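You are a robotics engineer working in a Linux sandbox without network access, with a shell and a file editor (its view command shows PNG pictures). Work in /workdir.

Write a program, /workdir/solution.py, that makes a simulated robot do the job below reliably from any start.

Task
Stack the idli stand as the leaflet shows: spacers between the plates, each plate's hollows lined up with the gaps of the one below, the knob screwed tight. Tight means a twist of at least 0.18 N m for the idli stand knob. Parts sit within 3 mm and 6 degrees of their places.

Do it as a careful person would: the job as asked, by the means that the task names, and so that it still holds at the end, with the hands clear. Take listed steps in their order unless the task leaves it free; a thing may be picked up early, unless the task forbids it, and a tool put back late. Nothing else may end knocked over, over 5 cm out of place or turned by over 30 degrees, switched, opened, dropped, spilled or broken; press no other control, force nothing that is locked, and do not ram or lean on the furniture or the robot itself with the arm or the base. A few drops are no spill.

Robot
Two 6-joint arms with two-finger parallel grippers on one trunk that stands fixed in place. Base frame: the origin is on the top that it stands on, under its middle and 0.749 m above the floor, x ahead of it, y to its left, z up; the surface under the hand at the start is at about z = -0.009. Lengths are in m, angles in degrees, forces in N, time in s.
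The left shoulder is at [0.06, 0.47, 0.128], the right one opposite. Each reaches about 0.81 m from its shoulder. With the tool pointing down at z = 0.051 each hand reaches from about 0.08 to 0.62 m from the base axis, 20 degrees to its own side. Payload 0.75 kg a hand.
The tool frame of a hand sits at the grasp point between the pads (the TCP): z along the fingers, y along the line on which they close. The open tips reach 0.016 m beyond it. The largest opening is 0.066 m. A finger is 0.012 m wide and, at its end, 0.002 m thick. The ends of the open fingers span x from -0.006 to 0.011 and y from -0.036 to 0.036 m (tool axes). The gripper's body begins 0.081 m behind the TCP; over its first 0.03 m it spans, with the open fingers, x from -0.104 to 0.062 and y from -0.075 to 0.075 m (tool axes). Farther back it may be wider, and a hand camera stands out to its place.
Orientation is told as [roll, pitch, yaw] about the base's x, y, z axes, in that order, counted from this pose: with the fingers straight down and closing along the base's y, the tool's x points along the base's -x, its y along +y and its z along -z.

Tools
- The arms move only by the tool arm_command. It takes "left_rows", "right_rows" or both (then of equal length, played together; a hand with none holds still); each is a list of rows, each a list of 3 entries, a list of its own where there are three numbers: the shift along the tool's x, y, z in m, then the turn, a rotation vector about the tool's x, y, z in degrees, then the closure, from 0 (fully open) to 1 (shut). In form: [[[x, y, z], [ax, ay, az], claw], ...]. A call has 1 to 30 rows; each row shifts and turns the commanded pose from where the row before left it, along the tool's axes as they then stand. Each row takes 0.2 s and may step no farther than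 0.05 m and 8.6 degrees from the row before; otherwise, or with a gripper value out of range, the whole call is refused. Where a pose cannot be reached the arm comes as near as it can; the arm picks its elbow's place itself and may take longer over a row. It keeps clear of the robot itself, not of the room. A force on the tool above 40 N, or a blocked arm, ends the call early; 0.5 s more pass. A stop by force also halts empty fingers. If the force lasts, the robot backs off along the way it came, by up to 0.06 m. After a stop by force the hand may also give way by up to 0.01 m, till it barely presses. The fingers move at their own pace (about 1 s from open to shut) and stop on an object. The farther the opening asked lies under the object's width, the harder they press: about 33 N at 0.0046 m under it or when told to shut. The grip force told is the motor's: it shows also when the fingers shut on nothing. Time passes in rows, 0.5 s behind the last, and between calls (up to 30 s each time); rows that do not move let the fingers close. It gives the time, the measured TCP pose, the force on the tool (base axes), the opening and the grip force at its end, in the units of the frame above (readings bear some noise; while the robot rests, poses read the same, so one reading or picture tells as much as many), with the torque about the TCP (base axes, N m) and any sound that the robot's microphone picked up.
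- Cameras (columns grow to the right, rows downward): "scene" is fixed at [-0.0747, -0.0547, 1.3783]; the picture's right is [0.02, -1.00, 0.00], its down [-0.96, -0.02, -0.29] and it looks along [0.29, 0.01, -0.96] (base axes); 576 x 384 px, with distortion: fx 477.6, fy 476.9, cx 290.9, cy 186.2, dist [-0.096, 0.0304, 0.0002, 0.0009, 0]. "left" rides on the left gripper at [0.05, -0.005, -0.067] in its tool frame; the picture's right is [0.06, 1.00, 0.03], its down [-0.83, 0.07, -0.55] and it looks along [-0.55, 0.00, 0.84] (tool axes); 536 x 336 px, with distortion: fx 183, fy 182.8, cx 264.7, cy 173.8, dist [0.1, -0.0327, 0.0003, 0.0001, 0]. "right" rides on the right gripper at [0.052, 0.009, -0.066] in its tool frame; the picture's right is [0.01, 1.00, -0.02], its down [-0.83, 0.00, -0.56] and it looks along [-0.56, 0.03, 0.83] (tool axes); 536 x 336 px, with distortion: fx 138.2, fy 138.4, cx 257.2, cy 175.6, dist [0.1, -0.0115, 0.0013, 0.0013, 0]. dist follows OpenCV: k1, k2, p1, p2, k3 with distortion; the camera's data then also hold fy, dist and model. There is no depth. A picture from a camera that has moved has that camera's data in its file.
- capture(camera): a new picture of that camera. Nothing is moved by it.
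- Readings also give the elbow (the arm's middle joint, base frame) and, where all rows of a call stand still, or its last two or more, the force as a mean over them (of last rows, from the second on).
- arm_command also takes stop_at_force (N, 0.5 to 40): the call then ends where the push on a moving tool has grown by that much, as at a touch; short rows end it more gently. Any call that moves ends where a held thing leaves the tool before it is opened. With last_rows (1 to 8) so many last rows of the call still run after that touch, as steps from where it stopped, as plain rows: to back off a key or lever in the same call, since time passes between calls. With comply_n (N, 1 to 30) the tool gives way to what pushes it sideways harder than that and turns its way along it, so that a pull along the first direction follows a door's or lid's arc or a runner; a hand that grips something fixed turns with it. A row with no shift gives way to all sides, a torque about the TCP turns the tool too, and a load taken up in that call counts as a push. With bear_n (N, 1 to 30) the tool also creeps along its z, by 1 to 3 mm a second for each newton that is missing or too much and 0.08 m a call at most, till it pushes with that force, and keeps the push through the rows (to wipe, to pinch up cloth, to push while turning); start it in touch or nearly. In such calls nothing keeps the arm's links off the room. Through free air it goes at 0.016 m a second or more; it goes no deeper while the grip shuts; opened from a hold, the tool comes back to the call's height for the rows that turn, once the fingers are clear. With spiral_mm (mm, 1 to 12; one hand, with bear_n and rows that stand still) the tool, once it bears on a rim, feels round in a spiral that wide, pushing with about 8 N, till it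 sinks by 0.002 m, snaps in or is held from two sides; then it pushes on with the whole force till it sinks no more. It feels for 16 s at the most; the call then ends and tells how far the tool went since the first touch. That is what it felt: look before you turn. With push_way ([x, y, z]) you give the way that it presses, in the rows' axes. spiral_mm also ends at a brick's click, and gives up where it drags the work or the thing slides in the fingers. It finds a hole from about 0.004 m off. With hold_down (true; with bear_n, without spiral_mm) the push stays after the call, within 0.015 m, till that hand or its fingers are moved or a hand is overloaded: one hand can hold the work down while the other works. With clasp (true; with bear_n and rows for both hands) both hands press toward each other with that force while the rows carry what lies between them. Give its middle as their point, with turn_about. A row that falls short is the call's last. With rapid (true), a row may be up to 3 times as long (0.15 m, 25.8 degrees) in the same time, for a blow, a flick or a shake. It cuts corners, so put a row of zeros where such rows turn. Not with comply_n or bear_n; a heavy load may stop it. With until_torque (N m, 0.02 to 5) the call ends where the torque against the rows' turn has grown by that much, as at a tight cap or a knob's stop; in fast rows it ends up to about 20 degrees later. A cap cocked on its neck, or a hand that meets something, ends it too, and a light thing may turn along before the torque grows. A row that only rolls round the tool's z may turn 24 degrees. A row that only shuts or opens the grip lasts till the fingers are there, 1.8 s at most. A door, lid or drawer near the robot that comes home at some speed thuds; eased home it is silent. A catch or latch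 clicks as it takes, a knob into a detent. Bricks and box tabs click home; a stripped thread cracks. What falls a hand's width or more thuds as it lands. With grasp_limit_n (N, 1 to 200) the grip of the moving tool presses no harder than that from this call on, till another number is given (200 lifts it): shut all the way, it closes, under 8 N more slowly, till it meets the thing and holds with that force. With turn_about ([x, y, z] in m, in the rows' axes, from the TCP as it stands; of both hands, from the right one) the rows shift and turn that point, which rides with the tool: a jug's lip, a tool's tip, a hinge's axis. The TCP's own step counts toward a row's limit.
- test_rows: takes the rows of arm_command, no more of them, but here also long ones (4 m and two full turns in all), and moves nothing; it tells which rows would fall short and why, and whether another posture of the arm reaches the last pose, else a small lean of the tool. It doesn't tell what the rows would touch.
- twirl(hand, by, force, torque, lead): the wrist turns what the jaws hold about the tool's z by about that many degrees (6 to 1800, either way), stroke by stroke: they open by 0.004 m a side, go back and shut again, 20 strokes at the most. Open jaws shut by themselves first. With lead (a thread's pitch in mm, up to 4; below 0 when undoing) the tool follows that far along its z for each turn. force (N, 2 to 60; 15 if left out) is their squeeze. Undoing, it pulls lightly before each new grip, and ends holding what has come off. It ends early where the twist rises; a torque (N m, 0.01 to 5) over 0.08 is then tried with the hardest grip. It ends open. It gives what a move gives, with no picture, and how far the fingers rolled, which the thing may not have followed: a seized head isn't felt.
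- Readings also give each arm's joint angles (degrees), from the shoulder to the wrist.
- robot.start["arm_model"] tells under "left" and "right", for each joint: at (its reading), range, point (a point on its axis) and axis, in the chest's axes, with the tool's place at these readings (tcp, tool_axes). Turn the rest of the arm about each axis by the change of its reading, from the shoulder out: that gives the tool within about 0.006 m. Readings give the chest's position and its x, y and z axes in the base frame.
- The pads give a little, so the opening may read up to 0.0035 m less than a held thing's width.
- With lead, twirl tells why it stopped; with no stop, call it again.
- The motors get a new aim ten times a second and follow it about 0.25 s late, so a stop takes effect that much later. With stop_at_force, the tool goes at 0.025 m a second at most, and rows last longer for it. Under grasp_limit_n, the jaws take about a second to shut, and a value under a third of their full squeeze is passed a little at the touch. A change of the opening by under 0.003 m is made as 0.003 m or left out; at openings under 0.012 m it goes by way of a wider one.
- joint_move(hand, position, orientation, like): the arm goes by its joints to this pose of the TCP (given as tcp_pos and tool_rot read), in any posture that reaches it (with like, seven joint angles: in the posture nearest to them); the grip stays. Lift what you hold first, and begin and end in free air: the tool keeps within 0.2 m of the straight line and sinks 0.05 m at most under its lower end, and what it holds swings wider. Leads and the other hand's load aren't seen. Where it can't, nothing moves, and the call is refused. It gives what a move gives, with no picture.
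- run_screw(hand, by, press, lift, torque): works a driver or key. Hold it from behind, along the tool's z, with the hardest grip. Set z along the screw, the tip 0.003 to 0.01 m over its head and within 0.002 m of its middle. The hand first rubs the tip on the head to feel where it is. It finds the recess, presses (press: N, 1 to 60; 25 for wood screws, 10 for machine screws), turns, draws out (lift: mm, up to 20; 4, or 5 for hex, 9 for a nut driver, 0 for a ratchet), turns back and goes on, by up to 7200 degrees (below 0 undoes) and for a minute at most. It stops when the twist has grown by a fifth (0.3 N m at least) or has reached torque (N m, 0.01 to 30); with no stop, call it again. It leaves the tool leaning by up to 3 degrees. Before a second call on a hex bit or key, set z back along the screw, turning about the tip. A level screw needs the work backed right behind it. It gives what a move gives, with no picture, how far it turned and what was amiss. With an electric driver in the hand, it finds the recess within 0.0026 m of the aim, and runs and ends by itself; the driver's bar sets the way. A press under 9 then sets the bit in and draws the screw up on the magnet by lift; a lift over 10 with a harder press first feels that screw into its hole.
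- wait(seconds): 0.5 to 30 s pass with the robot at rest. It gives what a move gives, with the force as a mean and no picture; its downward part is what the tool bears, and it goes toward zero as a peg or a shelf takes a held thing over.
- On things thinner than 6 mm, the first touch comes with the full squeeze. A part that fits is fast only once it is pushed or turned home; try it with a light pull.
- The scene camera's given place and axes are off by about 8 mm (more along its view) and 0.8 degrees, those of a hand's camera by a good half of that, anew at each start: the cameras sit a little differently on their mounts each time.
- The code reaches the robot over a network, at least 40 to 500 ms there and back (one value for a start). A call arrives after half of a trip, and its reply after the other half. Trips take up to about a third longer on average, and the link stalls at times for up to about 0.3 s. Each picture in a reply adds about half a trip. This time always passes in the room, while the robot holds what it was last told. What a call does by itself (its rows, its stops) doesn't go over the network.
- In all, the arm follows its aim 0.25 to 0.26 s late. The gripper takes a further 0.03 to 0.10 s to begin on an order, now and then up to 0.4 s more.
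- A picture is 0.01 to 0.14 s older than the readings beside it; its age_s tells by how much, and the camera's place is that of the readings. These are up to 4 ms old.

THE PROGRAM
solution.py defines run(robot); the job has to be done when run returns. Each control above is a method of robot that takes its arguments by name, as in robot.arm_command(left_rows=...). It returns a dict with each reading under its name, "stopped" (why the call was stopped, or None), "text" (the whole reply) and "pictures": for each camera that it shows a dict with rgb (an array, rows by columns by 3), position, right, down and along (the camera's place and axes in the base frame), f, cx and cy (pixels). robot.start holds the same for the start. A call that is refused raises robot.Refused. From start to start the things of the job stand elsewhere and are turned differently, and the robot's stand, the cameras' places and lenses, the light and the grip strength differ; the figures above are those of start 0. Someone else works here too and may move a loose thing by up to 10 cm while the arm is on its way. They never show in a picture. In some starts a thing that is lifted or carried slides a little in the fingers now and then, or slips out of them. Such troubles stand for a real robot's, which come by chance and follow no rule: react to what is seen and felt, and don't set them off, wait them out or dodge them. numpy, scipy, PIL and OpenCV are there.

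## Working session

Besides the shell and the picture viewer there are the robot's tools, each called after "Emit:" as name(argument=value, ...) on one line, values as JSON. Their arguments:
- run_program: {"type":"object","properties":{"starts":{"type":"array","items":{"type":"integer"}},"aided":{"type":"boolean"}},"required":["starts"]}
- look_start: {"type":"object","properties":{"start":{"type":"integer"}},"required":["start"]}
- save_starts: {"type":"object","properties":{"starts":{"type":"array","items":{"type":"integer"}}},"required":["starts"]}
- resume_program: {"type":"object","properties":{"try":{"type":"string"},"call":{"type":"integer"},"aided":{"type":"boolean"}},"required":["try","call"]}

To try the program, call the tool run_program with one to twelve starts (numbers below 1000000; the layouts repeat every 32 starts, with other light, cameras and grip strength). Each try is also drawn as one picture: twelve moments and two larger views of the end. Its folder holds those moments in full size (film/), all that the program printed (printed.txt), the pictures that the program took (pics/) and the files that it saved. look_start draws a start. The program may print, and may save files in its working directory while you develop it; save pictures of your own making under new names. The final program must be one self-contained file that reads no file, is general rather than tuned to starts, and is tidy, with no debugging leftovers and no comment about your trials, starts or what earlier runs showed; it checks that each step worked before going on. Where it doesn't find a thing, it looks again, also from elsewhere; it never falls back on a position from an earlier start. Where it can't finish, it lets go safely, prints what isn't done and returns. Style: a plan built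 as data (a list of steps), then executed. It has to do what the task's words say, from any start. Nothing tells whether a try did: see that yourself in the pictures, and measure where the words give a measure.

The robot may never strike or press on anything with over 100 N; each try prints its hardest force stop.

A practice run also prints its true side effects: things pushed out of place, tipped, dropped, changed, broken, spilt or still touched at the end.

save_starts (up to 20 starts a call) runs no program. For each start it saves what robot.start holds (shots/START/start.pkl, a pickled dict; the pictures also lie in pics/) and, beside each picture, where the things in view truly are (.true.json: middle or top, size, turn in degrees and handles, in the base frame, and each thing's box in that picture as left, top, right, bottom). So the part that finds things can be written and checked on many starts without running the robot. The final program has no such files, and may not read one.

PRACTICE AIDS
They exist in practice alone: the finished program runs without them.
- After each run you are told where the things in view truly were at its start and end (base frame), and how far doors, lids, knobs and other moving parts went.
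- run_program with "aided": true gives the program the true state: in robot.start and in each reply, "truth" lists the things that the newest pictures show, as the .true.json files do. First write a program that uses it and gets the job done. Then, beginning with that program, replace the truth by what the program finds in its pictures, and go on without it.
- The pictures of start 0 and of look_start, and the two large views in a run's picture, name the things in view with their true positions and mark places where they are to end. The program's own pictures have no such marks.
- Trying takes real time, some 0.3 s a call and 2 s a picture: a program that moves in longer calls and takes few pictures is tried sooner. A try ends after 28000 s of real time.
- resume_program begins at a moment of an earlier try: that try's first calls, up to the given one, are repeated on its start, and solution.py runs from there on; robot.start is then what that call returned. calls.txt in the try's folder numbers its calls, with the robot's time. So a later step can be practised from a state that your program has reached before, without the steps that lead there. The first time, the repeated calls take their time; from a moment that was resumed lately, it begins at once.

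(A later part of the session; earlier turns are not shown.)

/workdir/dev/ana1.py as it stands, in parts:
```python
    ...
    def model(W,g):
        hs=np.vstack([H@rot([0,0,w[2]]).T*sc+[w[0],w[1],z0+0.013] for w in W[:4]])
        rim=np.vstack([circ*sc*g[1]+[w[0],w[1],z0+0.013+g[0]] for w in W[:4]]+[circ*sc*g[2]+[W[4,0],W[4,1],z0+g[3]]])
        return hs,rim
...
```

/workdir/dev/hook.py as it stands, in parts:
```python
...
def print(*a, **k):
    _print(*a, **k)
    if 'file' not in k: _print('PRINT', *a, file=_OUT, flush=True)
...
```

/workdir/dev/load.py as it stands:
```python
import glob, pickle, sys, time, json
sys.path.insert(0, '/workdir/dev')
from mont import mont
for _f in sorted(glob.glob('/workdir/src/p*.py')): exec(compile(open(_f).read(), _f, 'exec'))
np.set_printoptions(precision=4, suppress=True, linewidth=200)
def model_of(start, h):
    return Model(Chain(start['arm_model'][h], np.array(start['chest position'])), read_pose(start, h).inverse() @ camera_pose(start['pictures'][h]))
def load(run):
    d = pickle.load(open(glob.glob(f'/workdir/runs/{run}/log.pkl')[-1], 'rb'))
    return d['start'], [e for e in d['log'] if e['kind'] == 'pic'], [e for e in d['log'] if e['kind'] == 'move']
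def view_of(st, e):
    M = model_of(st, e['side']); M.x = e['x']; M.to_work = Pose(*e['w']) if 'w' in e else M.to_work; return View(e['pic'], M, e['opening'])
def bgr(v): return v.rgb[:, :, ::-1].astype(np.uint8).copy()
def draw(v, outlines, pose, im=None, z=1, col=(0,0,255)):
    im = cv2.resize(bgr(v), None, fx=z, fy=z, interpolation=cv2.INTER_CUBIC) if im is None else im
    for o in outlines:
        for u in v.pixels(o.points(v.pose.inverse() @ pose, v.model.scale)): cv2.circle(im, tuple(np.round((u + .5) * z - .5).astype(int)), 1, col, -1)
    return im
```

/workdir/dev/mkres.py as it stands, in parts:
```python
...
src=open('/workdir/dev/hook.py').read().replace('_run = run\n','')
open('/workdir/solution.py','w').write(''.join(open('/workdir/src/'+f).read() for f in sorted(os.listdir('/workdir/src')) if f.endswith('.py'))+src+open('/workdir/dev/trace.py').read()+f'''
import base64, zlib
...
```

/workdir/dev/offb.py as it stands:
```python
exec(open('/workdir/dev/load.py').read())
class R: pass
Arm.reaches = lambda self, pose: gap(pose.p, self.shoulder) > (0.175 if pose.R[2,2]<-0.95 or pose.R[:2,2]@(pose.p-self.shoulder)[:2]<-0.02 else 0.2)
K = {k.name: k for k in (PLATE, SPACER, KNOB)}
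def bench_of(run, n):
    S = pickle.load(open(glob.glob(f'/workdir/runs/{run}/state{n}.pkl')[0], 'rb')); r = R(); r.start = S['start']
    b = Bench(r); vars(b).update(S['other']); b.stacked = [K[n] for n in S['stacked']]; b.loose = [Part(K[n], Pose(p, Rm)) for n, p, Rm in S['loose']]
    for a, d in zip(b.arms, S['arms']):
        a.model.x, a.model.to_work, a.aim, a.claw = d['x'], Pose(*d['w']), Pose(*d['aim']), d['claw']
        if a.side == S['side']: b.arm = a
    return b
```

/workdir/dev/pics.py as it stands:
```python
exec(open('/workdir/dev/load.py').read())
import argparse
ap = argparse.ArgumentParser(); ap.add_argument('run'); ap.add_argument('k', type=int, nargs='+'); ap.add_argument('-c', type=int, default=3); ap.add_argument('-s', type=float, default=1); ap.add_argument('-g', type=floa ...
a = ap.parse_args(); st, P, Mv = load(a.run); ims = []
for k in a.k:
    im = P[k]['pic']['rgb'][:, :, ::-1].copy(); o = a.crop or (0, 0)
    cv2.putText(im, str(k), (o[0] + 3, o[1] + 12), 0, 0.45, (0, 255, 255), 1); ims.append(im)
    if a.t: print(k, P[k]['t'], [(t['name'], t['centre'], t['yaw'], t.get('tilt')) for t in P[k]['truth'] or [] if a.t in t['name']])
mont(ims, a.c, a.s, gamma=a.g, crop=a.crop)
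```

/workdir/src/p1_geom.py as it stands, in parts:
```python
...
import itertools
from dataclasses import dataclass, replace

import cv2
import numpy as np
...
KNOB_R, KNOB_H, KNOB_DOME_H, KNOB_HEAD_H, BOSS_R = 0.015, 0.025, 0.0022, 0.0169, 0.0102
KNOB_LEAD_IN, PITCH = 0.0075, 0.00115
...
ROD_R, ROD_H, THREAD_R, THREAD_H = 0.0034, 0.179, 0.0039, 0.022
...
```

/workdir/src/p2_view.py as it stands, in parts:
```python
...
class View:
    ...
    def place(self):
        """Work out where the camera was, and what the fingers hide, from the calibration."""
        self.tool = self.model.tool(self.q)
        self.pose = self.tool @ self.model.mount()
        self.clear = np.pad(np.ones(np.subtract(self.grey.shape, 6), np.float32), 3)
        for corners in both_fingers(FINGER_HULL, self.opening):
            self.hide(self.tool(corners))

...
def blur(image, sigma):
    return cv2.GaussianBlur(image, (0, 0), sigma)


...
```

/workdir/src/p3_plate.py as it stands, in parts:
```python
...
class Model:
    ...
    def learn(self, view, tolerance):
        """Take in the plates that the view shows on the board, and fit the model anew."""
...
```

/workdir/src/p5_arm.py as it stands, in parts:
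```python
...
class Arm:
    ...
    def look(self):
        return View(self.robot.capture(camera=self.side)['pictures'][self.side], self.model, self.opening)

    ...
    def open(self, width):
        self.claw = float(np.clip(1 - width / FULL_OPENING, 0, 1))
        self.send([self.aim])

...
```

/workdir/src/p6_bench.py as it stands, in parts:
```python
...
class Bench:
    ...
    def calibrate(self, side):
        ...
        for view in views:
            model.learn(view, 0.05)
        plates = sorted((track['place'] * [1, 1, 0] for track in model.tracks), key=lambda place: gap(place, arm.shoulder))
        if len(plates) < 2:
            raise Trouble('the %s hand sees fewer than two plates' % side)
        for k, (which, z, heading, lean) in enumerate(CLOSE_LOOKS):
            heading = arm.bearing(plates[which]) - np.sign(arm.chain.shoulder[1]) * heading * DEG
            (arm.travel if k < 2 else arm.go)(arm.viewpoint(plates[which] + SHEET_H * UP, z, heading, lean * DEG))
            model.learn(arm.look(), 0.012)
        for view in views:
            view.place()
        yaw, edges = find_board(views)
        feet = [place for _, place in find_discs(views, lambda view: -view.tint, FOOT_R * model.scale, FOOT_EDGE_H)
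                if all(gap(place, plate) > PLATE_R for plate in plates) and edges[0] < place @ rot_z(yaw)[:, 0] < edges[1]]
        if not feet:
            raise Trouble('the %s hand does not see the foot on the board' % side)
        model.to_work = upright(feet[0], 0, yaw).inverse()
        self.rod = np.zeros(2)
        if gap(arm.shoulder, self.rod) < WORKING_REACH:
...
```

```bash
cd /workdir && free -m; nproc; cat /sys/fs/cgroup/memory.max /sys/fs/cgroup/memory.peak /sys/fs/cgroup/memory.events 2>/dev/null; df -h /workdir | tail -1; ps aux --sort=-%cpu | head -5 | cut -c1-200; ls runs/032_start114/pics | tail -4; cat runs/032_start114/pics/$(ls runs/032_start114/pics | grep json | tail -1) | head -c 600; sed -n 1,110p src/p2_view.py
```

```text
               total        used        free      shared  buff/cache   available
Mem:            3984         330        3693          13         169        3654
Swap:              0           0           0
2
/dev/vda        252G  8.3G   73G  11% /
USER       PID %CPU %MEM    VSZ   RSS TTY      STAT START   TIME COMMAND
root         1  0.4  0.3  66404 13916 ?        S<Ll 09:12   2:23 /process_api --firecracker-init --addr 0.0.0.0:2024 --max-ws-buffer-size 32768 --block-local-connections --log-vsock-port 5002 --contro
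root        51  0.4  0.0      0     0 ?        S    09:12   2:15 [kswapd0]
root      9290  0.3  0.0      0     0 ?        I    17:14   0:08 [kdamond.0]
254_right.json
254_right.png
256_right.json
256_right.png
{"position": [0.2804, -0.0284, 0.2871], "right": [-0.9923, -0.1113, -0.0547], "down": [-0.1101, 0.5877, 0.8016], "along": [-0.0571, 0.8014, -0.5955], "f": 130.1, "cx": 264.0, "cy": 169.5, "fy": 129.6, "dist": [0.0765, -0.0114, -0.0012, -0.0009, 0], "model": "radial", "age_s": 0.027}# ---------------------------------------------------------------- pictures

# One finger in tool axes, counted from its pad: the outline that the hand camera
# sees near the tip, and corners that enclose all of it.
FINGER_OUTLINE = np.array([[12.6, 18.0, -20], [5.1, 3.3, 16], [5.1, 0.5, 16], [-4.7, 0.5, 16], [-24.2, 5.8, -40]]) / 1000
FINGER_HULL = np.array([[x * side, y, z] for side in (-1, 1) for x, y, z in (
    (5.5, 0, 16), (5.5, 3.5, 16), (18, 3, -20), (15, 18, -20), (31, 6, -56), (31, 30, -56), (24, 6, -85), (24, 30, -85))]) / 1000


def both_fingers(points, opening):
    return [(points + [PAD_X, opening / 2, 0]) * [1, side, 1] for side in (-1, 1)]


def sample(image, uv, outside=None):
    mode = dict(mode='nearest') if outside is None else dict(mode='constant', cval=outside)
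    return ndimage.map_coordinates(image, [uv[..., 1], uv[..., 0]], order=1, **mode)


def camera_pose(picture):
    u, _, vt = np.linalg.svd(np.array([picture['right'], picture['down'], picture['along']], float).T)
    return Pose(np.array(picture['position'], float), u @ vt)


@dataclass
class Edges:
    """Edge points found in a picture for some of a model's points."""
    index: np.ndarray
    uv: np.ndarray
    normal: np.ndarray

    def only(self, wanted):
        keep = wanted[self.index]
        return Edges(self.index[keep], self.uv[keep], self.normal[keep])

    def misses(self, uv):
        return ((uv[self.index] - self.uv) * self.normal).sum(1)


class View:
    """A hand camera's picture with the joints at which it was taken."""

    def __init__(self, picture, model, opening):
        self.model, self.opening = model, opening
        self.rgb = np.asarray(picture['rgb'], np.float32)
        self.focal = np.array([picture['f'], picture.get('fy', picture['f'])])
        self.centre = np.array([picture['cx'], picture['cy']])
        self.dist = np.array(picture.get('dist', np.zeros(5)), float)
        r = np.linspace(0, 3, 61)
        self.widest = r[np.argmax(r * self.bulge(r * r))] - 0.05
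        self.q = model.chain.inverse(camera_pose(picture) @ model.told_mount.inverse())
        red, green, blue = self.rgb.transpose(2, 0, 1)
        self.grey = (red + green) / 2
        self.bright = self.rgb.max(2)
        self.steel = self.rgb.min(2)
        self.blue = (blue - red) / (blue + red + 20)
        cast = np.median(self.blue[self.steel >= np.percentile(self.steel, 94)])
        self.tint = np.minimum(np.abs(self.blue - np.clip(cast, -0.13, 0.13)) / 0.3, 1)
        down, right = np.gradient(blur(np.log(self.rgb + 30), 0.8), axis=(0, 1))
        # Edges as complex numbers of twice their normal's angle, and of size 1 where they are clear.
        self.grain = ndimage.gaussian_filter(((right + 1j * down) ** 2).sum(2) / ((right ** 2 + down ** 2).sum(2) + 0.0025), 1)
        self.place()

    def place(self):
        """Work out where the camera was, and what the fingers hide, from the calibration."""
        self.tool = self.model.tool(self.q)
        self.pose = self.tool @ self.model.mount()
        self.clear = np.pad(np.ones(np.subtract(self.grey.shape, 6), np.float32), 3)
        for corners in both_fingers(FINGER_HULL, self.opening):
            self.hide(self.tool(corners))

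    def hide(self, corners):
        """Leave out what lies behind the convex body with these corners."""
        share = np.linspace(0, 1, 12)[:, None, None, None]
        uv = self.project((share * corners[:, None] + (1 - share) * corners).reshape(-1, 3))
        hull = cv2.convexHull(uv.astype(np.int32))
        cv2.fillConvexPoly(self.clear, hull, 0)
        cv2.polylines(self.clear, [hull], True, 0, 4)

    def bulge(self, r2):
        return 1 + r2 * (self.dist[0] + r2 * (self.dist[1] + r2 * self.dist[4]))

    def pixels(self, c):
        """Pixels of points given in the camera's axes."""
        xy = c[..., :2] / np.maximum(c[..., 2], np.hypot(c[..., 0], c[..., 1]) / self.widest + 1e-9)[..., None]
        x, y = xy[..., 0], xy[..., 1]
        r2, (p1, p2) = x * x + y * y, self.dist[2:4]
        skew = np.stack([2 * p1 * x * y + p2 * (r2 + 2 * x * x), p1 * (r2 + 2 * y * y) + 2 * p2 * x * y], -1)
        return (xy * self.bulge(r2)[..., None] + skew) * self.focal + self.centre

    def project(self, points):
        return self.pixels((points - self.pose.p) @ self.pose.R)

    def shows(self, points):
        c = (points - self.pose.p) @ self.pose.R
        ahead = c[..., 2] * self.widest > np.hypot(c[..., 0], c[..., 1])
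        return ahead & (sample(self.clear, self.pixels(c), 0) > 0.9)

    def flatten(self, pose, half, step):
        """A grid on the xy plane of `pose`: its points, their pixels, and which are in sight."""
        nx, ny = np.round(np.broadcast_to(half, 2) / step).astype(int)
        points = pose(np.mgrid[-nx:nx + 1, -ny:ny + 1, 0:1][..., 0].transpose(1, 2, 0) * step)
        return points, self.project(points), self.shows(points)


def find_edges(image, uv, normal, reach, least, either_way=False):
    """Where `image` falls most steeply along each normal, within `reach` pixels."""
    steps = np.arange(-reach - 1, reach + 1.01, 0.2)
    lines = uv[:, None] + normal[:, None] * steps[:, None]
    fall = -5 * ndimage.gaussian_filter1d(sample(image, lines), 3, axis=1, order=1, mode='nearest')
    if either_way:
```

```bash
cd /workdir && cat > dev/ed.py <<'EOF'
def sub(f, a, b):
    s = open(f).read(); assert s.count(a) == 1, (f, a, s.count(a)); open(f, 'w').write(s.replace(a, b))
P1, P2, P3, P4, P5, P6 = ['/workdir/src/' + n for n in 'p1_geom.py p2_view.py p3_plate.py p4_parts.py p5_arm.py p6_bench.py'.split()]
EOF
python - <<'EOF'
exec(open('/workdir/dev/ed.py').read())
sub(P1, 'from dataclasses import dataclass, replace\n', 'from dataclasses import dataclass, replace\nfrom functools import cached_property\n')
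sub(P2, '''        red, green, blue = self.rgb.transpose(2, 0, 1)
        self.grey = (red + green) / 2
        self.bright = self.rgb.max(2)
        self.steel = self.rgb.min(2)
        self.blue = (blue - red) / (blue + red + 20)
        cast = np.median(self.blue[self.steel >= np.percentile(self.steel, 94)])
        self.tint = np.minimum(np.abs(self.blue - np.clip(cast, -0.13, 0.13)) / 0.3, 1)
        down, right = np.gradient(blur(np.log(self.rgb + 30), 0.8), axis=(0, 1))
        # Edges as complex numbers of twice their normal's angle, and of size 1 where they are clear.
        self.grain = ndimage.gaussian_filter(((right + 1j * down) ** 2).sum(2) / ((right ** 2 + down ** 2).sum(2) + 0.0025), 1)
        self.place()
''', '''        self.place()

    grey = cached_property(lambda self: self.rgb[..., :2].mean(2))
    bright = cached_property(lambda self: self.rgb.max(2))
    steel = cached_property(lambda self: self.rgb.min(2))
    blue = property(lambda self: (self.rgb[..., 2] - self.rgb[..., 0]) / (self.rgb[..., 2] + self.rgb[..., 0] + 20))

    @cached_property
    def tint(self):
        """How coloured each pixel is, from 0 for steel and black to 1 for the board and the table."""
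        cast = np.median(self.blue[self.steel >= np.percentile(self.steel, 94)])
        return np.minimum(np.abs(self.blue - np.clip(cast, -0.13, 0.13)) / 0.3, 1)

    @cached_property
    def grain(self):
        """Edges as complex numbers of twice their normal's angle, and of size 1 where they are clear."""
        down, right = np.gradient(blur(np.log(self.rgb + 30), 0.8), axis=(0, 1))
        return ndimage.gaussian_filter(((right + 1j * down) ** 2).sum(2) / ((right ** 2 + down ** 2).sum(2) + 0.0025), 1)
''')
sub(P6, '''            model.learn(arm.look(), 0.012)
''', '''            model.learn(arm.look(), 0.012)
        model.tracks.clear()
''')
EOF
python dev/replay.py 032_start104 2>&1 | head -24; python dev/replay.py 032_start115 2>&1 | head -9
```

```text
calibrate the left arm   cpu 7.1 rss 122 peak 340
calibrate the right arm  cpu 9.4 rss 122 peak 340
stack plate 1            cpu 1.0 rss 122 peak 340
line up plate 1          cpu 0.1 rss 122 peak 340
stack spacer 1           cpu 0.7 rss 122 peak 340
stack plate 2            cpu 0.9 rss 122 peak 340
line up plate 2          cpu 0.1 rss 122 peak 340
stack spacer 2           cpu 0.5 rss 122 peak 340
stack plate 3            cpu 0.7 rss 122 peak 340
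line up plate 3          cpu 0.1 rss 122 peak 340
stack spacer 3           cpu 0.3 rss 122 peak 340
stack plate 4            cpu 0.6 rss 122 peak 340
line up plate 4          cpu 0.1 rss 122 peak 340
put the knob on          cpu 0.5 rss 122 peak 340
tighten the knob         cpu 0.2 rss 122 peak 340
inspect the stand        cpu 0.1 rss 122 peak 340
clear the hand           cpu 0.0 rss 122 peak 340
The stand is stacked and its knob is tight.
calibrate the left arm   cpu 7.4 rss 122 peak 343
calibrate the right arm  cpu 9.5 rss 122 peak 343
stack plate 1: stopped in row 4 (right hand): the held thing left the tool; the commanded pose is now the measured one
stack plate 1            cpu 0.9 rss 122 peak 343
let go                   cpu 0.0 rss 122 peak 343
stack plate 1: the plate does not lie as it was seen
stack plate 1            cpu 19.6 rss 164 peak 343
let go                   cpu 0.0 rss 164 peak 343
stack plate 1: the plate does not lie as it was seen
```

```bash
cd /workdir && cat dev/seg.sh; n=$(grep -n "did not get down" runs/032_start109/trace.txt | head -1 | cut -d: -f1); sed -n "$((n-32)),$((n+12))p" runs/032_start109/trace.txt | cut -c1-200
```

```text
#!/bin/sh
# seg.sh RUN PATTERN BEFORE AFTER : the trace round the first match, compacted
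grep -m1 -B$3 -A$4 "$2" /workdir/runs/$1/trace.txt | sed -e 's/  */ /g' -e 's/^ m \(.\) [a-z_]*\//\1 /' | cut -c1-${5:-170}
      m r pick/feed/go 405.4 [ 104.6 -158.1   47.1] lead [ 0.3 -4.7 -6. ] F [1.1, 1.3, 2.2] M -0.03 op 0.0371   
      m r pick/feed/go 406.5 [ 106.  -160.5   39.3] lead [ 0.5 -3.4 -4.6] F [-0.7, 1.1, 2.4] M -0.02 op 0.0371   
   [pic 66 pick call 284]
  < fit_outlines <[ 107.9 -156.3   23.9] y-74.1 t0.3> d[0.1 0.3 0.5] [1.  0.4 0.7]
  < fit_outlines <[ 107.9 -156.4   23.9] y-74.2 t0.4> d[0.1 0.1 0.6] [1.  0.4 0.7 0.9 0.7 0.8 1. ]
      m r pick/lower/go 407.7 [ 106.6 -160.4   36.6] lead [ 0.3 -2.1 -4.3] F [-0.2, 0.0, 1.6] M 0.0 op 0.0371   
      m r pick/lower/go 408.6 [ 107.8 -160.3   35.5] lead [-1.1 -0.8 -5.7] F [-0.8, 0.4, 3.1] M -0.02 op 0.0371   
      m r pick/lower/go 409.5 [ 107.5 -158.1   34. ] lead [-2.2 -1.7 -6.6] F [1.3, -0.1, 2.5] M 0.08 op 0.0371   
      m r pick/lower/go 410.3 [ 106.6 -158.5   32.6] lead [-2.4 -2.3 -6.2] F [1.2, 0.6, 4.2] M -0.02 op 0.0367   
      m r pick/close_on/open 411.6 [ 106.  -157.1   32.6] lead [-1.8 -3.7 -6.2] F [3.9, 2.2, 3.1] M 0.01 op 0.0202   
      m r add/pick/go 413.7 [ 101.6 -158.7   66.8] lead [ 4.8 -0.3 11.6] F [0.1, 0.8, -5.5] M 0.03 op 0.0202   
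> thread (0.7669, 1.571) t 413.7
      m r thread/travel/go 417.5 [ -1.1  -2.6 237.4] lead [-0.1  0.2 -6.1] F [-0.3, 1.6, 1.8] M 0.09 op 0.0202   
   [pic 67 sight_held call 292]
  < fit_outlines <[  0.3  -0.4 228.2] y-89.6 t0.4> d[-0.2  0.2 -0.4] [1.  0.5 0.6]
  < fit_outlines <[ -0.2  -0.8 228.6] y-90.3 t0.6> d[-0.7 -0.3 -0. ] [1.  0.5 0.7 1.  0.7 0.9 0.9]
  < sight_held [2.948  0.269  8.3657] TRUE pl[334 -24  44]92/0 sp[334 -25  62]158/0 pl[333 -25 221]91/0 sp[334 -24  99]-146/0 pl[335 -25  81]-44/0 fo[334 -25  91]-89/0
      m r thread/feed/go 419.2 [ -1.3  -2.4 220.7] lead [ 0.8  0.4 -5.4] F [0.3, -0.3, 1.7] M -0.06 op 0.0202   
      m r thread/feed/go 420.1 [ -0.8  -1.9 216.9] lead [ 1.1  0.  -5.3] F [0.8, 0.2, 2.7] M -0.06 op 0.0202   
      m r thread/feed/go 421.0 [ -1.   -1.9 214.4] lead [ 1.6 -0.3 -5.6] F [0.5, 1.6, 1.4] M -0.01 op 0.0202   
      m r thread/feed/go 421.9 [ -1.6  -2.  210.3] lead [ 2.7 -0.5 -3.5] F [-1.2, 0.9, 0.8] M -0.06 op 0.0202   
      m r thread/feed/go 422.8 [ -1.   -2.3 208.6] lead [ 3.2 -0.3 -2.8] F [-1.9, -2.8, -1.4] M -0.06 op 0.0202   
      m r thread/lower/go 423.7 [ -0.6  -1.6 208.1] lead [ 3.4 -0.9 -4.3] F [-0.9, -0.7, 1.2] M -0.04 op 0.0202   
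      m r thread/lower/go 424.5 [ -0.3  -1.5 206.8] lead [ 3.3 -1.6 -5. ] F [0.6, 1.5, 1.9] M -0.09 op 0.0202   
      m r thread/lower/go 425.4 [ -0.2  -1.2 205.6] lead [ 3.1 -2.6 -5.9] F [-0.1, 1.1, 2.4] M -0.04 op 0.0202   
      m r thread/lower/go 426.3 [  0.3  -2.6 201.7] lead [ 2.4 -2.2 -3.9] F [0.3, 2.0, 2.3] M -0.04 op 0.0202   
      m r thread/lower/go 427.1 [  0.2  -2.7 200.5] lead [ 1.7 -1.6 -4.7] F [0.7, 2.4, 3.2] M 0.04 op 0.0202   
      m r thread/lower/go 428.0 [  0.1  -2.8 199. ] lead [ 1.1 -1.  -5.2] F [0.8, 3.6, 2.5] M 0.07 op 0.0202   
      m r thread/lower/go 428.9 [ -0.4  -3.1 196.1] lead [ 1.1 -0.1 -4.3] F [1.6, 2.6, 2.1] M 0.08 op 0.0202   
      m r thread/lower/go 429.7 [ -0.4  -2.8 195.1] lead [ 1.   0.5 -5.1] F [-0.7, -0.8, 1.1] M 0.08 op 0.0202   
      m r thread/lower/go 430.6 [ -0.   -2.6 192.6] lead [ 0.6  1.  -3.6] F [-1.1, -3.0, -0.3] M 0.06 op 0.0202   
      m r thread/lower/go 431.9 [  0.7   0.2 186.3] lead [-0.6 -1.4 -9.3] F [-1.6, 0.8, 7.3] M -0.07 op 0.0202   
! TROUBLE in thread the plate did not get down to its seat
PRINT stack plate 3: the plate did not get down to its seat
! AT [  1.   0. 186.] plate
> make_safe () t 431.9
      m r make_safe/rise/go 433.1 [ -1.1  -2.4 208.9] lead [ 1.8  2.7 10.1] F [-1.6, -1.6, -4.5] M -0.06 op 0.0202   
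> put_down (right plate<[  90.6 -165.    23.6] y0.0 t0.0> score 1.9 askew -24 lean 30 reach 0.47) t 433.1
      m r put_down/travel/go 437.4 [  88.1 -162.9   83.6] lead [-0.4 -2.7 -5.8] F [0.9, 0.5, 1.5] M 0.05 op 0.0202   
      m r put_down/lower/go 438.3 [  86.4 -164.    79.1] lead [ 1.  -4.4 -5.3] F [1.3, 0.2, 1.7] M 0.0 op 0.0202   
      m r put_down/lower/go 439.1 [  86.9 -166.    76.1] lead [ 1.8 -4.1 -6.2] F [0.1, 0.8, 2.8] M 0.01 op 0.0202   
      m r put_down/lower/go 440.0 [  88.4 -166.1   71.7] lead [ 1.1 -3.7 -5.8] F [0.1, 0.7, 2.5] M 0.03 op 0.0202   
      m r put_down/lower/go 440.9 [  88.9 -165.9   67.8] lead [-0.  -3.5 -6. ] F [0.3, -0.2, 2.1] M 0.0 op 0.0202   
      m r put_down/lower/go 441.7 [  88.6 -166.4   63.8] lead [-0.9 -2.8 -6. ] F [0.3, 0.9, 2.3] M 0.04 op 0.0202   
      m r put_down/lower/go 442.6 [  88.6 -167.3   59.7] lead [-1.8 -1.1 -5.8] F [1.5, 0.5, 1.8] M 0.02 op 0.0202   
```

```bash
cd /workdir && sh dev/seg.sh 032_start109 "does not go onto" 100 0 150 | grep -v "feed/go" | cut -c1-135 | sed 's/TRUE.*kn/TRUE kn/'
```

```text
r lower/go 783.2 [ -2. -4.3 198.3] lead [-1.7 2.4 4.4] F [1.9, 2.1, 2.9] M 0.02 op 0.0302 
r lower/go 784.3 [ -2.1 -4.4 195.6] lead [-0.9 2.1 5.1] F [1.7, 2.2, 2.8] M 0.02 op 0.0302 
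r lower/go 785.3 [ -1.2 -4.4 195.4] lead [-1. 1.7 3.3] F [0.9, 1.9, 4.0] M 0.08 op 0.0302 
r lower/go 786.4 [ -1. -4.3 195.5] lead [-1.3 1.3 1.3] F [1.0, 2.3, 9.2] M -0.02 op 0.0302 
r lower/go 787.5 [ -0.8 -4. 195.5] lead [-1.5 0.9 -0.8] F [0.6, 0.8, 9.5] M 0.0 op 0.0302 
r lower/go 788.6 [ -0.8 -3.7 195.6] lead [-1.5 0.6 -2.9] F [-0.9, 0.7, 10.8] M -0.02 op 0.0302 
r lower/go 789.7 [ -0.9 -3.9 195.5] lead [-1.4 0.8 -4.8] F [-1.2, 0.6, 12.0] M -0.03 op 0.0302 
r lower/go 790.7 [ -0.5 -3.3 195.6] lead [-1.8 0.2 -6.9] F [-0.4, -0.9, 12.9] M 0.02 op 0.0302 
r lower/go 791.7 [ -0.2 -2.8 195.6] lead [-2.1 -0.3 -8.8] F [-0.7, -1.2, 13.3] M 0.04 op 0.0302 
r thread/go 793.8 [ -2.8 -5.9 209.9] lead [ 1.5 1.1 17.5] F [-2.6, -2.2, -4.5] M -0.1 op 0.0302 
 [pic 115 sight_held call 567]
 < fit_outlines <[ -2.4 -4.9 209.3] y37.7 t1.9> d[-0.4 -0.5 0.6] [0.9]
 < sight_held [-1.1124 0.3142 1.1338] TRUE pl[333 -27 44]92/0 pl[333 -27 117]91/0 sp[333 -28 99]-147/0 pl[333 -28 81]-45/0 sp[333 -28 1
r lower/go 800.8 [ 1. -2. 200.2] lead [ 0.4 -0. 9.7] F [1.8, 4.0, 2.5] M -0.1 op 0.0302 
r lower/go 801.8 [ 1.7 -1.6 200.1] lead [-0.5 -0.1 7.9] F [1.1, 4.5, 4.4] M 0.01 op 0.0302 
r lower/go 802.9 [ 1.7 -1.6 200.1] lead [-1.4 -0.3 5.9] F [3.0, 5.5, 6.6] M 0.07 op 0.0302 
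r lower/go 804.0 [ 1.7 -1.5 200.1] lead [-1.4 -0.4 3.9] F [1.4, 3.2, 7.2] M 0.02 op 0.0302 
r lower/go 805.0 [ 1.8 -1.4 200.1] lead [-1.5 -0.5 1.8] F [2.4, 4.0, 7.9] M 0.0 op 0.0302 
r lower/go 806.0 [ 1.9 -1.4 200.2] lead [-1.6 -0.5 -0.2] F [1.8, 1.8, 9.6] M 0.06 op 0.0302 
r lower/go 807.2 [ 2.3 -1.2 200.4] lead [-2. -0.7 -2.4] F [0.2, 0.4, 10.3] M 0.05 op 0.0302 
r lower/go 808.3 [ 2.3 -1.2 200.5] lead [-2. -0.7 -4.5] F [-0.1, 0.9, 8.5] M 0.0 op 0.0302 
r lower/go 809.3 [ 2.4 -0.9 200.4] lead [-2.1 -0.9 -6.4] F [0.3, -0.3, 12.7] M -0.03 op 0.0302 
r lower/go 810.4 [ 2.3 -0.6 200.3] lead [-2. -1.3 -8.3] F [0.3, 0.4, 13.9] M 0.0 op 0.0302 
r thread/go 812.4 [ -1.3 -4.5 213.7] lead [ 2.1 2.8 13.1] F [-3.9, -6.8, -2.7] M 0.08 op 0.0302 
 [pic 116 sight_held call 584]
 < fit_outlines <[ -1.1 -3. 213. ] y38.0 t1.6> d[-0.1 -0. -0.1] [1.]
 < sight_held [-0.981 0.3986 1.145 ] TRUE pl[333 -27 44]92/0 pl[333 -27 117]91/0 sp[333 -28 99]-147/0 pl[333 -27 81]-45/0 sp[333 -27 13
r lower/go 819.4 [ -2. -6.5 199.6] lead [-0.1 -1.6 13.3] F [2.8, 5.8, 2.6] M -0.06 op 0.0302 
r lower/go 820.4 [ -1.9 -6.4 199.5] lead [-0.5 -2. 11.3] F [3.0, 6.4, 3.9] M -0.05 op 0.0302 
r lower/go 821.5 [ -1.9 -6.2 199.5] lead [-1. -2.5 9.3] F [3.4, 6.5, 5.6] M -0.07 op 0.0302 
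r lower/go 822.5 [ -1.9 -6.2 199.4] lead [-0.9 -2.4 7.4] F [2.4, 5.4, 5.4] M -0.05 op 0.0302 
r lower/go 823.6 [ -1.9 -6.3 199.4] lead [-1. -2.4 5.4] F [3.9, 5.7, 6.6] M -0.01 op 0.0302 
r lower/go 824.6 [ -1.9 -5.9 199.2] lead [-0.9 -2.8 3.6] F [3.5, 5.3, 5.3] M -0.02 op 0.0302 
r lower/go 825.7 [ -1.3 -5.5 198.5] lead [-1.5 -3.2 2.3] F [0.9, 4.3, 4.5] M -0.01 op 0.0302 
r lower/go 826.8 [ -1.7 -6.5 195.8] lead [-2.1 -3.4 3.1] F [4.8, 8.2, 7.7] M -0.02 op 0.0302 
r lower/go 827.9 [ -1.4 -6.3 195.7] lead [-2.4 -3.6 1.1] F [3.7, 8.1, 8.6] M 0.0 op 0.0302 
r lower/go 829.0 [ -1.3 -5.9 195.5] lead [-2.6 -4. -0.7] F [3.6, 7.2, 9.2] M -0.04 op 0.0302 
r lower/go 830.0 [ -1.2 -5.9 195.5] lead [-2.6 -4. -2.7] F [3.8, 8.4, 10.6] M -0.02 op 0.0302 
r lower/go 831.1 [ -1.2 -5.9 195.4] lead [-2.6 -4.1 -4.6] F [3.9, 6.9, 10.9] M -0.01 op 0.0302 
r lower/go 832.1 [ -1.1 -5.6 195.4] lead [-2.8 -4.3 -6.5] F [4.1, 7.0, 11.5] M -0.01 op 0.0302 
r lower/go 833.2 [ -1.1 -5.8 195.4] lead [-2.7 -4.1 -8.5] F [3.6, 7.5, 13.2] M 0.0 op 0.0302 
r thread/go 835.3 [ -4.4 -10.4 204.7] lead [ 2. 3.7 22.2] F [-4.4, -7.0, -9.5] M -0.03 op 0.0302 
 [pic 117 sight_held call 605]
 < fit_outlines <[ -4.2 -9.1 204.3] y37.9 t2.8> d[-0.1 0.1 0.3] [0.9]
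 < sight_held [-1.1281 0.5123 0.855 ] TRUE pl[332 -30 53]92/2 pl[331 -32 126]91/2 sp[331 -32 108]-146/2 pl[331 -31 90]-45/2 sp[330 -33 
r lower/go 852.5 [ -2.8 -3.7 200.9] lead [-5.3 1.3 11.7] F [4.2, 5.3, 5.1] M 0.01 op 0.0302 
r lower/go 853.6 [ -2.2 -3.3 200.8] lead [-5.9 0.9 9.7] F [4.7, 5.5, 5.6] M 0.04 op 0.0302 
r lower/go 854.7 [ -2. -3.1 200.8] lead [-6.1 0.7 7.7] F [3.3, 3.9, 5.3] M 0.05 op 0.0302 
r lower/go 855.7 [ -1.9 -3.2 200.6] lead [-6.3 0.8 5.9] F [4.6, 3.9, 6.9] M 0.02 op 0.0302 
r lower/go 856.8 [ -1.4 -3.1 200.5] lead [-6.7 0.7 4. ] F [4.4, 4.5, 6.7] M 0.04 op 0.0302 
r lower/go 857.9 [ -1.6 -3.3 200.2] lead [-6.5 0.9 2.3] F [5.1, 3.5, 8.3] M 0.09 op 0.0302 
r lower/go 859.0 [ -1.3 -3.3 200. ] lead [-6.8 0.9 0.5] F [4.9, 3.3, 9.3] M 0.1 op 0.0302 
r lower/go 860.0 [ -0.6 -3.4 200.1] lead [-7.5 1. -1.6] F [3.9, 1.9, 10.4] M 0.07 op 0.0302 
r lower/go 862.1 [ -0.6 -3.4 200.1] lead [-7.6 1. -3.5] F [3.5, 1.0, 11.5] M 0.06 op 0.0302 
r lower/go 863.2 [ -0.6 -3.5 200.1] lead [-7.5 1.1 -5.6] F [1.9, 0.6, 12.6] M 0.03 op 0.0302 
r lower/go 864.3 [ -0.7 -4. 199.9] lead [-7.4 1.6 -7.4] F [3.0, 0.9, 12.6] M 0.06 op 0.0302 
r lower/go 865.4 [ -0.6 -3.9 199.9] lead [-7.5 1.5 -9.4] F [0.6, -0.4, 14.4] M -0.02 op 0.0302 
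r thread/go 867.4 [ -1.6 -4.9 211.5] lead [-1.5 2.3 15.1] F [-3.3, -4.1, -3.5] M -0.01 op 0.0302 
 [pic 118 sight_held call 628]
 < fit_outlines <[ -1.2 -3.5 211.9] y37.8 t1.7> d[ 0.1 -0.1 0. ] [1.]
 < sight_held [-1.1159 0.3476 0.7967] TRUE pl[332 -25 47]85/3 pl[335 -28 120]85/3 sp[335 -27 102]-153/3 pl[334 -26 84]-51/3 sp[337 -28 
r lower/go 876.5 [ 1.6 -6.8 202.8] lead [-4.4 -0.8 6.5] F [4.3, 6.0, 6.2] M 0.08 op 0.0302 
r lower/go 877.5 [ 1.6 -7.1 202.9] lead [-4.4 -0.6 4.5] F [3.7, 6.4, 6.1] M 0.09 op 0.0302 
r lower/go 878.6 [ 1.2 -9. 198.3] lead [-4. 1.4 7. ] F [3.9, 3.7, 7.7] M 0.13 op 0.0302 
r lower/go 879.7 [ 2.1 -8.1 198.3] lead [-4.9 0.5 5. ] F [3.7, 4.3, 7.6] M 0.15 op 0.0302 
r lower/go 880.7 [ 2.1 -8. 198.3] lead [-4.9 0.4 3. ] F [3.1, 2.6, 7.9] M 0.01 op 0.0302 
r lower/go 881.8 [ 2.6 -7.8 198.2] lead [-5.3 0.1 1.1] F [2.1, 2.8, 9.6] M 0.01 op 0.0302 
r lower/go 882.9 [ 2.7 -7.7 198.2] lead [-5.5 0.1 -0.9] F [1.9, 2.4, 10.6] M 0.03 op 0.0302 
r lower/go 884.0 [ 3.1 -7.8 198. ] lead [-5.8 0.1 -2.7] F [2.5, 1.7, 9.8] M 0.03 op 0.0302 
r lower/go 885.0 [ 3.6 -7.3 197.8] lead [-6.3 -0.3 -4.5] F [3.9, 3.1, 11.7] M 0.03 op 0.0302 
r lower/go 886.1 [ 4. -7. 197.9] lead [-6.8 -0.7 -6.6] F [2.7, 1.2, 11.6] M 0.06 op 0.0302 
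r lower/go 887.1 [ 4.1 -7. 197.9] lead [-6.9 -0.6 -8.6] F [3.1, 2.9, 13.0] M -0.01 op 0.0302 
r lower/go 888.1 [ 4.2 -6.8 197.9] lead [ -7. -0.9 -10.6] F [3.0, 3.5, 15.2] M 0.07 op 0.0302 
r thread/go 890.0 [ 2.3 -7.8 211.2] lead [-0.5 2. 15.3] F [-3.8, -5.1, -3.1] M -0.08 op 0.0302 
! TROUBLE in thread the knob does not go onto the rod
```

```bash
cd /workdir && cat > dev/kn.py <<'EOF'
"""kn.py RUN.. : knob threading: per try the height left at first contact and at the end"""
exec(open('/workdir/dev/load.py').read())
import re
for d in sorted(sum((glob.glob('/workdir/runs/%s*/trace.txt' % a) for a in sys.argv[1:]), [])):
    L = open(d).read(); i = L.find('> add (knob')
    if i < 0: continue
    L = L[i:L.find('> tighten')]; out = []
    for seg in L.split('< sight_held')[1:4]:
        hold = np.array(seg[seg.index('[') + 1:seg.index(']')].split(), float)
        rows = [(float(m[0].split()[2]), float(m[1].split(',')[2])) for m in re.findall(r'thread/lower/go \S+ \[(.*?)\] lead \[.*?\] F \[(.*?)\]', seg)]
        if not rows: continue
        dz = -0.5 * hold[0] - 0.866 * hold[2]
        out.append('hold %s z %s F %.0f' % (hold.round(1)[[0, 2]], np.round([r[0] + dz for r in rows], 0)[:8].astype(int), rows[-1][1])); last = rows[-1][0] + dz
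        if len(out) == 1: first = last
    S = pickle.load(open(d.replace('trace.txt', 'state7.pkl'), 'rb')); side = re.search(r'> pick \((\w+) knob', L).group(1); sc = S['arms'][side == 'right']['x'][21]
    print(d.split('/')[-2], side[0], 'left %.1f' % (first - 1000 * ((ROD_H + KNOB_H) * sc - KNOB_LEAD_IN)), out[0], len(out))
EOF
python dev/kn.py 025 029 030 031 032; sh dev/seg.sh 032_start109 "> add (knob" 0 52 150 | cut -c1-135 | sed 's/TRUE.*kn/TRUE kn/' | tail -42
```

```text
025_start66 r left -0.2 hold [-3.5  4.9] z [209 206 206 204 203 199] F 3 1
025_start69 r left 4.5 hold [-2.3  7.2] z [205 203 202 200 199 197 197 197] F 7 2
025_start70 r left 7.3 hold [-0.2  4. ] z [196 196 196] F 7 3
025_start71 r left 5.5 hold [-0.7  5.2] z [213 213 214 210 209 209 209 209] F 7 2
025_start72 r left -1.1 hold [-1.1  5.8] z [206 204 202 202 200 195] F 3 1
r sight_rod/go 749.1 [-33.7 11.7 193.6] lead [-2.1 4.2 19.9] F [-0.4, -0.3, -3.2] M 0.07 op 0.0659 
 [pic 111 sight_rod call 532]
 < find_rod [-0.3 -2.8] d[0.4 0.8] 0.56
> pick (right knob<[ -48.9 -149.6 24.3] y0.0 t0.0> score 3.4 askew -32 lean 30 reach 0.38) t 749.1
r travel/go 753.9 [ -51.5 -152. 69.9] lead [-0.2 1.5 2.4] F [0.5, -0.1, 3.2] M 0.0 op 0.0461 
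r feed/go 755.2 [ -50.8 -152.5 60.8] lead [-1. 3.5 1.9] F [1.3, 0.3, 3.0] M -0.01 op 0.0461 
r feed/go 756.2 [ -52.3 -151.9 57.9] lead [-0.4 5. 4.6] F [-0.1, -1.2, 1.2] M 0.08 op 0.0461 
 [pic 112 pick call 536]
 < fit_outlines <[ -46. -149.8 23.3] y-0.2 t0.0> d[ 2.9 -0.3 -1. ] [0.9]
r feed/go 758.0 [ -50.8 -149.3 50.8] lead [1.7 3.5 2.1] F [-1.6, -1.6, 1.3] M 0.0 op 0.0461 
r feed/go 759.2 [ -47.5 -147.8 42.8] lead [0.5 0.6 0.8] F [0.1, 1.2, 3.9] M 0.05 op 0.0461 
r feed/go 760.5 [ -48.3 -151.5 35.9] lead [0.1 1.4 0.5] F [-0.3, 0.6, 2.2] M -0.01 op 0.0461 
 [pic 113 pick call 540]
 < fit_outlines <[ -46.2 -149.2 23.6] y-1.4 t0.0> d[-0.2 0.6 0.4] [0.9]
r lower/go 762.0 [ -48. -151.5 32.5] lead [-0.8 2.7 1.4] F [-0.6, 1.1, 2.1] M -0.05 op 0.0461 
r lower/go 763.1 [ -47.3 -151.6 29.9] lead [-2.4 4.2 1.5] F [1.0, -0.5, 2.6] M -0.01 op 0.0461 
r lower/go 764.2 [ -49.5 -150.2 28.3] lead [-1.9 4.2 0.6] F [0.6, 0.3, 2.7] M 0.03 op 0.0461 
r lower/go 765.3 [ -49.5 -149.4 26.2] lead [-1.3 3.5 0.9] F [-0.9, -0.1, 2.8] M -0.02 op 0.0461 
r close_on/open 766.5 [ -50.1 -148.9 25.8] lead [-0.8 3. 1.4] F [0.1, 1.8, 2.2] M 0.02 op 0.0302 
r pick/go 768.8 [ -52. -157.5 58.5] lead [ 3. 7.3 13.1] F [-0.5, -0.2, -4.3] M -0.06 op 0.0302 
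> thread (0.9922, None) t 768.8
r travel/go 772.9 [ -5.7 -5. 222.5] lead [ 3.7 -0.5 3.4] F [0.2, 1.2, 2.4] M -0.09 op 0.0302 
 [pic 114 sight_held call 548]
 < fit_outlines <[ -4.3 -2.7 219.9] y37.3 t1.1> d[-0.7 -0.7 1.7] [1.]
 < sight_held [-1.4268 0.2267 1.9855] TRUE pl[333 -27 44]92/0 pl[333 -28 117]92/0 sp[333 -28 99]-146/0 pl[333 -28 81]-44/0 sp[333 -28 1
r feed/go 774.9 [ 0.3 -5. 213.4] lead [ 2.1 -0.2 4.4] F [-0.5, 1.3, 2.6] M -0.05 op 0.0302 
r feed/go 775.9 [ 0. -5.2 210.2] lead [0.8 0.2 4. ] F [-0.5, 0.8, 2.4] M -0.04 op 0.0302 
r feed/go 777.0 [ -0.3 -5.7 205.9] lead [-0.2 1.1 5.4] F [0.8, 1.4, 2.9] M 0.0 op 0.0302 
r feed/go 778.0 [ 0.1 -5.7 205. ] lead [-1.7 2.1 5. ] F [2.0, 0.7, 2.5] M 0.05 op 0.0302 
r feed/go 779.1 [ -0.2 -6. 202.4] lead [-2.7 3.3 5.8] F [0.7, 0.9, 2.2] M 0.06 op 0.0302 
r feed/go 780.1 [ -1.1 -5.4 202.3] lead [-2.9 3.9 6.4] F [0.7, -0.5, 1.9] M 0.1 op 0.0302 
r lower/go 781.1 [ -1.7 -4.5 202.3] lead [-2.5 3.7 4.4] F [0.5, -1.5, 2.1] M 0.06 op 0.0302 
r lower/go 782.2 [ -1.4 -4. 200.9] lead [-2.4 2.9 3.8] F [0.1, 0.2, 3.0] M 0.07 op 0.0302 
r lower/go 783.2 [ -2. -4.3 198.3] lead [-1.7 2.4 4.4] F [1.9, 2.1, 2.9] M 0.02 op 0.0302 
r lower/go 784.3 [ -2.1 -4.4 195.6] lead [-0.9 2.1 5.1] F [1.7, 2.2, 2.8] M 0.02 op 0.0302 
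r lower/go 785.3 [ -1.2 -4.4 195.4] lead [-1. 1.7 3.3] F [0.9, 1.9, 4.0] M 0.08 op 0.0302 
r lower/go 786.4 [ -1. -4.3 195.5] lead [-1.3 1.3 1.3] F [1.0, 2.3, 9.2] M -0.02 op 0.0302 
r lower/go 787.5 [ -0.8 -4. 195.5] lead [-1.5 0.9 -0.8] F [0.6, 0.8, 9.5] M 0.0 op 0.0302 
r lower/go 788.6 [ -0.8 -3.7 195.6] lead [-1.5 0.6 -2.9] F [-0.9, 0.7, 10.8] M -0.02 op 0.0302 
r lower/go 789.7 [ -0.9 -3.9 195.5] lead [-1.4 0.8 -4.8] F [-1.2, 0.6, 12.0] M -0.03 op 0.0302 
r lower/go 790.7 [ -0.5 -3.3 195.6] lead [-1.8 0.2 -6.9] F [-0.4, -0.9, 12.9] M 0.02 op 0.0302 
r lower/go 791.7 [ -0.2 -2.8 195.6] lead [-2.1 -0.3 -8.8] F [-0.7, -1.2, 13.3] M 0.04 op 0.0302 Traceback (most recent call last):
  File "/workdir/dev/kn.py", line 16, in <module>
    print(d.split('/')[-2], side[0], 'left %.1f' % (first - 1000 * ((ROD_H + KNOB_H) * sc - KNOB_LEAD_IN)), out[0], len(out))
                                                                                                            ~~~^^^
IndexError: list index out of range
```

```bash
cd /workdir && sed -i 's/^    S = pickle.load/    if not out: continue\n    S = pickle.load/' dev/kn.py && sed -i "s/side\[0\], 'left/side[0], 'sc %.3f' % sc, 'left/" dev/kn.py && python dev/kn.py 029 030 031 032; sh dev/seg.sh 032_start109 "> add (knob" 0 100 400 | grep "sight_held" | cut -c1-300; python dev/pics.py 032_start109 114 115 116 117 -c 2 -s 1.2
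```

```text
029_start93 r sc 1.016 left 0.1 hold [0.8 2.3] z [210 208 206 203 202 200] F 6 1
031_start100 r sc 0.969 left 3.2 hold [0.  0.8] z [200 198 196 194 193 193 193 193] F 14 1
031_start101 r sc 0.980 left 2.8 hold [-1.8  1.8] z [201 199 197 195 195 195 195 195] F 13 1
031_start103 r sc 1.038 left 3.0 hold [1.4 1.6] z [212 210 210 208 207 207 207 207] F 13 1
032_start104 r sc 0.999 left 0.5 hold [-1.2  2.4] z [206 204 201 199 197 197 197 197] F 15 1
032_start105 r sc 1.028 left 0.4 hold [0.4 2.1] z [212 209 208 206 204 203 203] F 4 1
032_start106 r sc 1.004 left 0.1 hold [0.7 2.4] z [207 205 203 201 197] F 3 1
032_start107 r sc 1.006 left 0.8 hold [-0.4  2.3] z [207 205 202 200 199 199 198 199] F 15 1
032_start108 r sc 1.036 left 1.0 hold [0.1 2. ] z [213 211 211 208 206 205 205 205] F 14 1
032_start109 r sc 0.972 left 3.8 hold [-1.4  2. ] z [201 200 197 195 194 194 194 195] F 13 3
032_start110 r sc 0.999 left 2.1 hold [0.2 1.6] z [206 205 204 203 198 198 199 198] F 14 1
032_start112 r sc 1.001 left 6.2 hold [-1.3  1.6] z [208 208 204 203 203 203 203 203] F 13 3
032_start113 r sc 1.014 left 0.9 hold [-2.   1.1] z [209 208 208 205 203 200 200 200] F 13 1
032_start115 r sc 0.989 left 1.6 hold [-0.3  2.1] z [204 203 201 199 197 196 196 196] F 13 1
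 [pic 114 sight_held call 548]
 < sight_held [-1.4268 0.2267 1.9855] TRUE pl[333 -27 44]92/0 pl[333 -28 117]92/0 sp[333 -28 99]-146/0 pl[333 -28 81]-44/0 sp[333 -28 135]5/0 pl[333 -28 154]137/0 kn[329 -28 211]-160/1 fo[333 -27 91]-89/0
 [pic 115 sight_held call 567]
 < sight_held [-1.1124 0.3142 1.1338] TRUE pl[333 -27 44]92/0 pl[333 -27 117]91/0 sp[333 -28 99]-147/0 pl[333 -28 81]-45/0 sp[333 -28 135]4/0 pl[333 -27 154]136/0 kn[331 -29 200]-163/2 fo[333 -27 91]-90/0
 [pic 116 sight_held call 584]
 < sight_held [-0.981 0.3986 1.145 ] TRUE pl[333 -27 44]92/0 pl[333 -27 117]91/0 sp[333 -28 99]-147/0 pl[333 -27 81]-45/0 sp[333 -27 135]4/0 pl[333 -27 154]136/0 kn[333 -28 204]-163/1 fo[334 -27 91]-90/0
 [pic 117 sight_held call 605]
 < sight_held [-1.1281 0.5123 0.855 ] TRUE pl[332 -30 53]92/2 pl[331 -32 126]91/2 sp[331 -32 108]-146/2 pl[331 -31 90]-45/2 sp[330 -33 145]5/2 pl[330 -33 163]136/2 kn[330 -34 195]-165/2 fo[331 -31 101]-89/2
```

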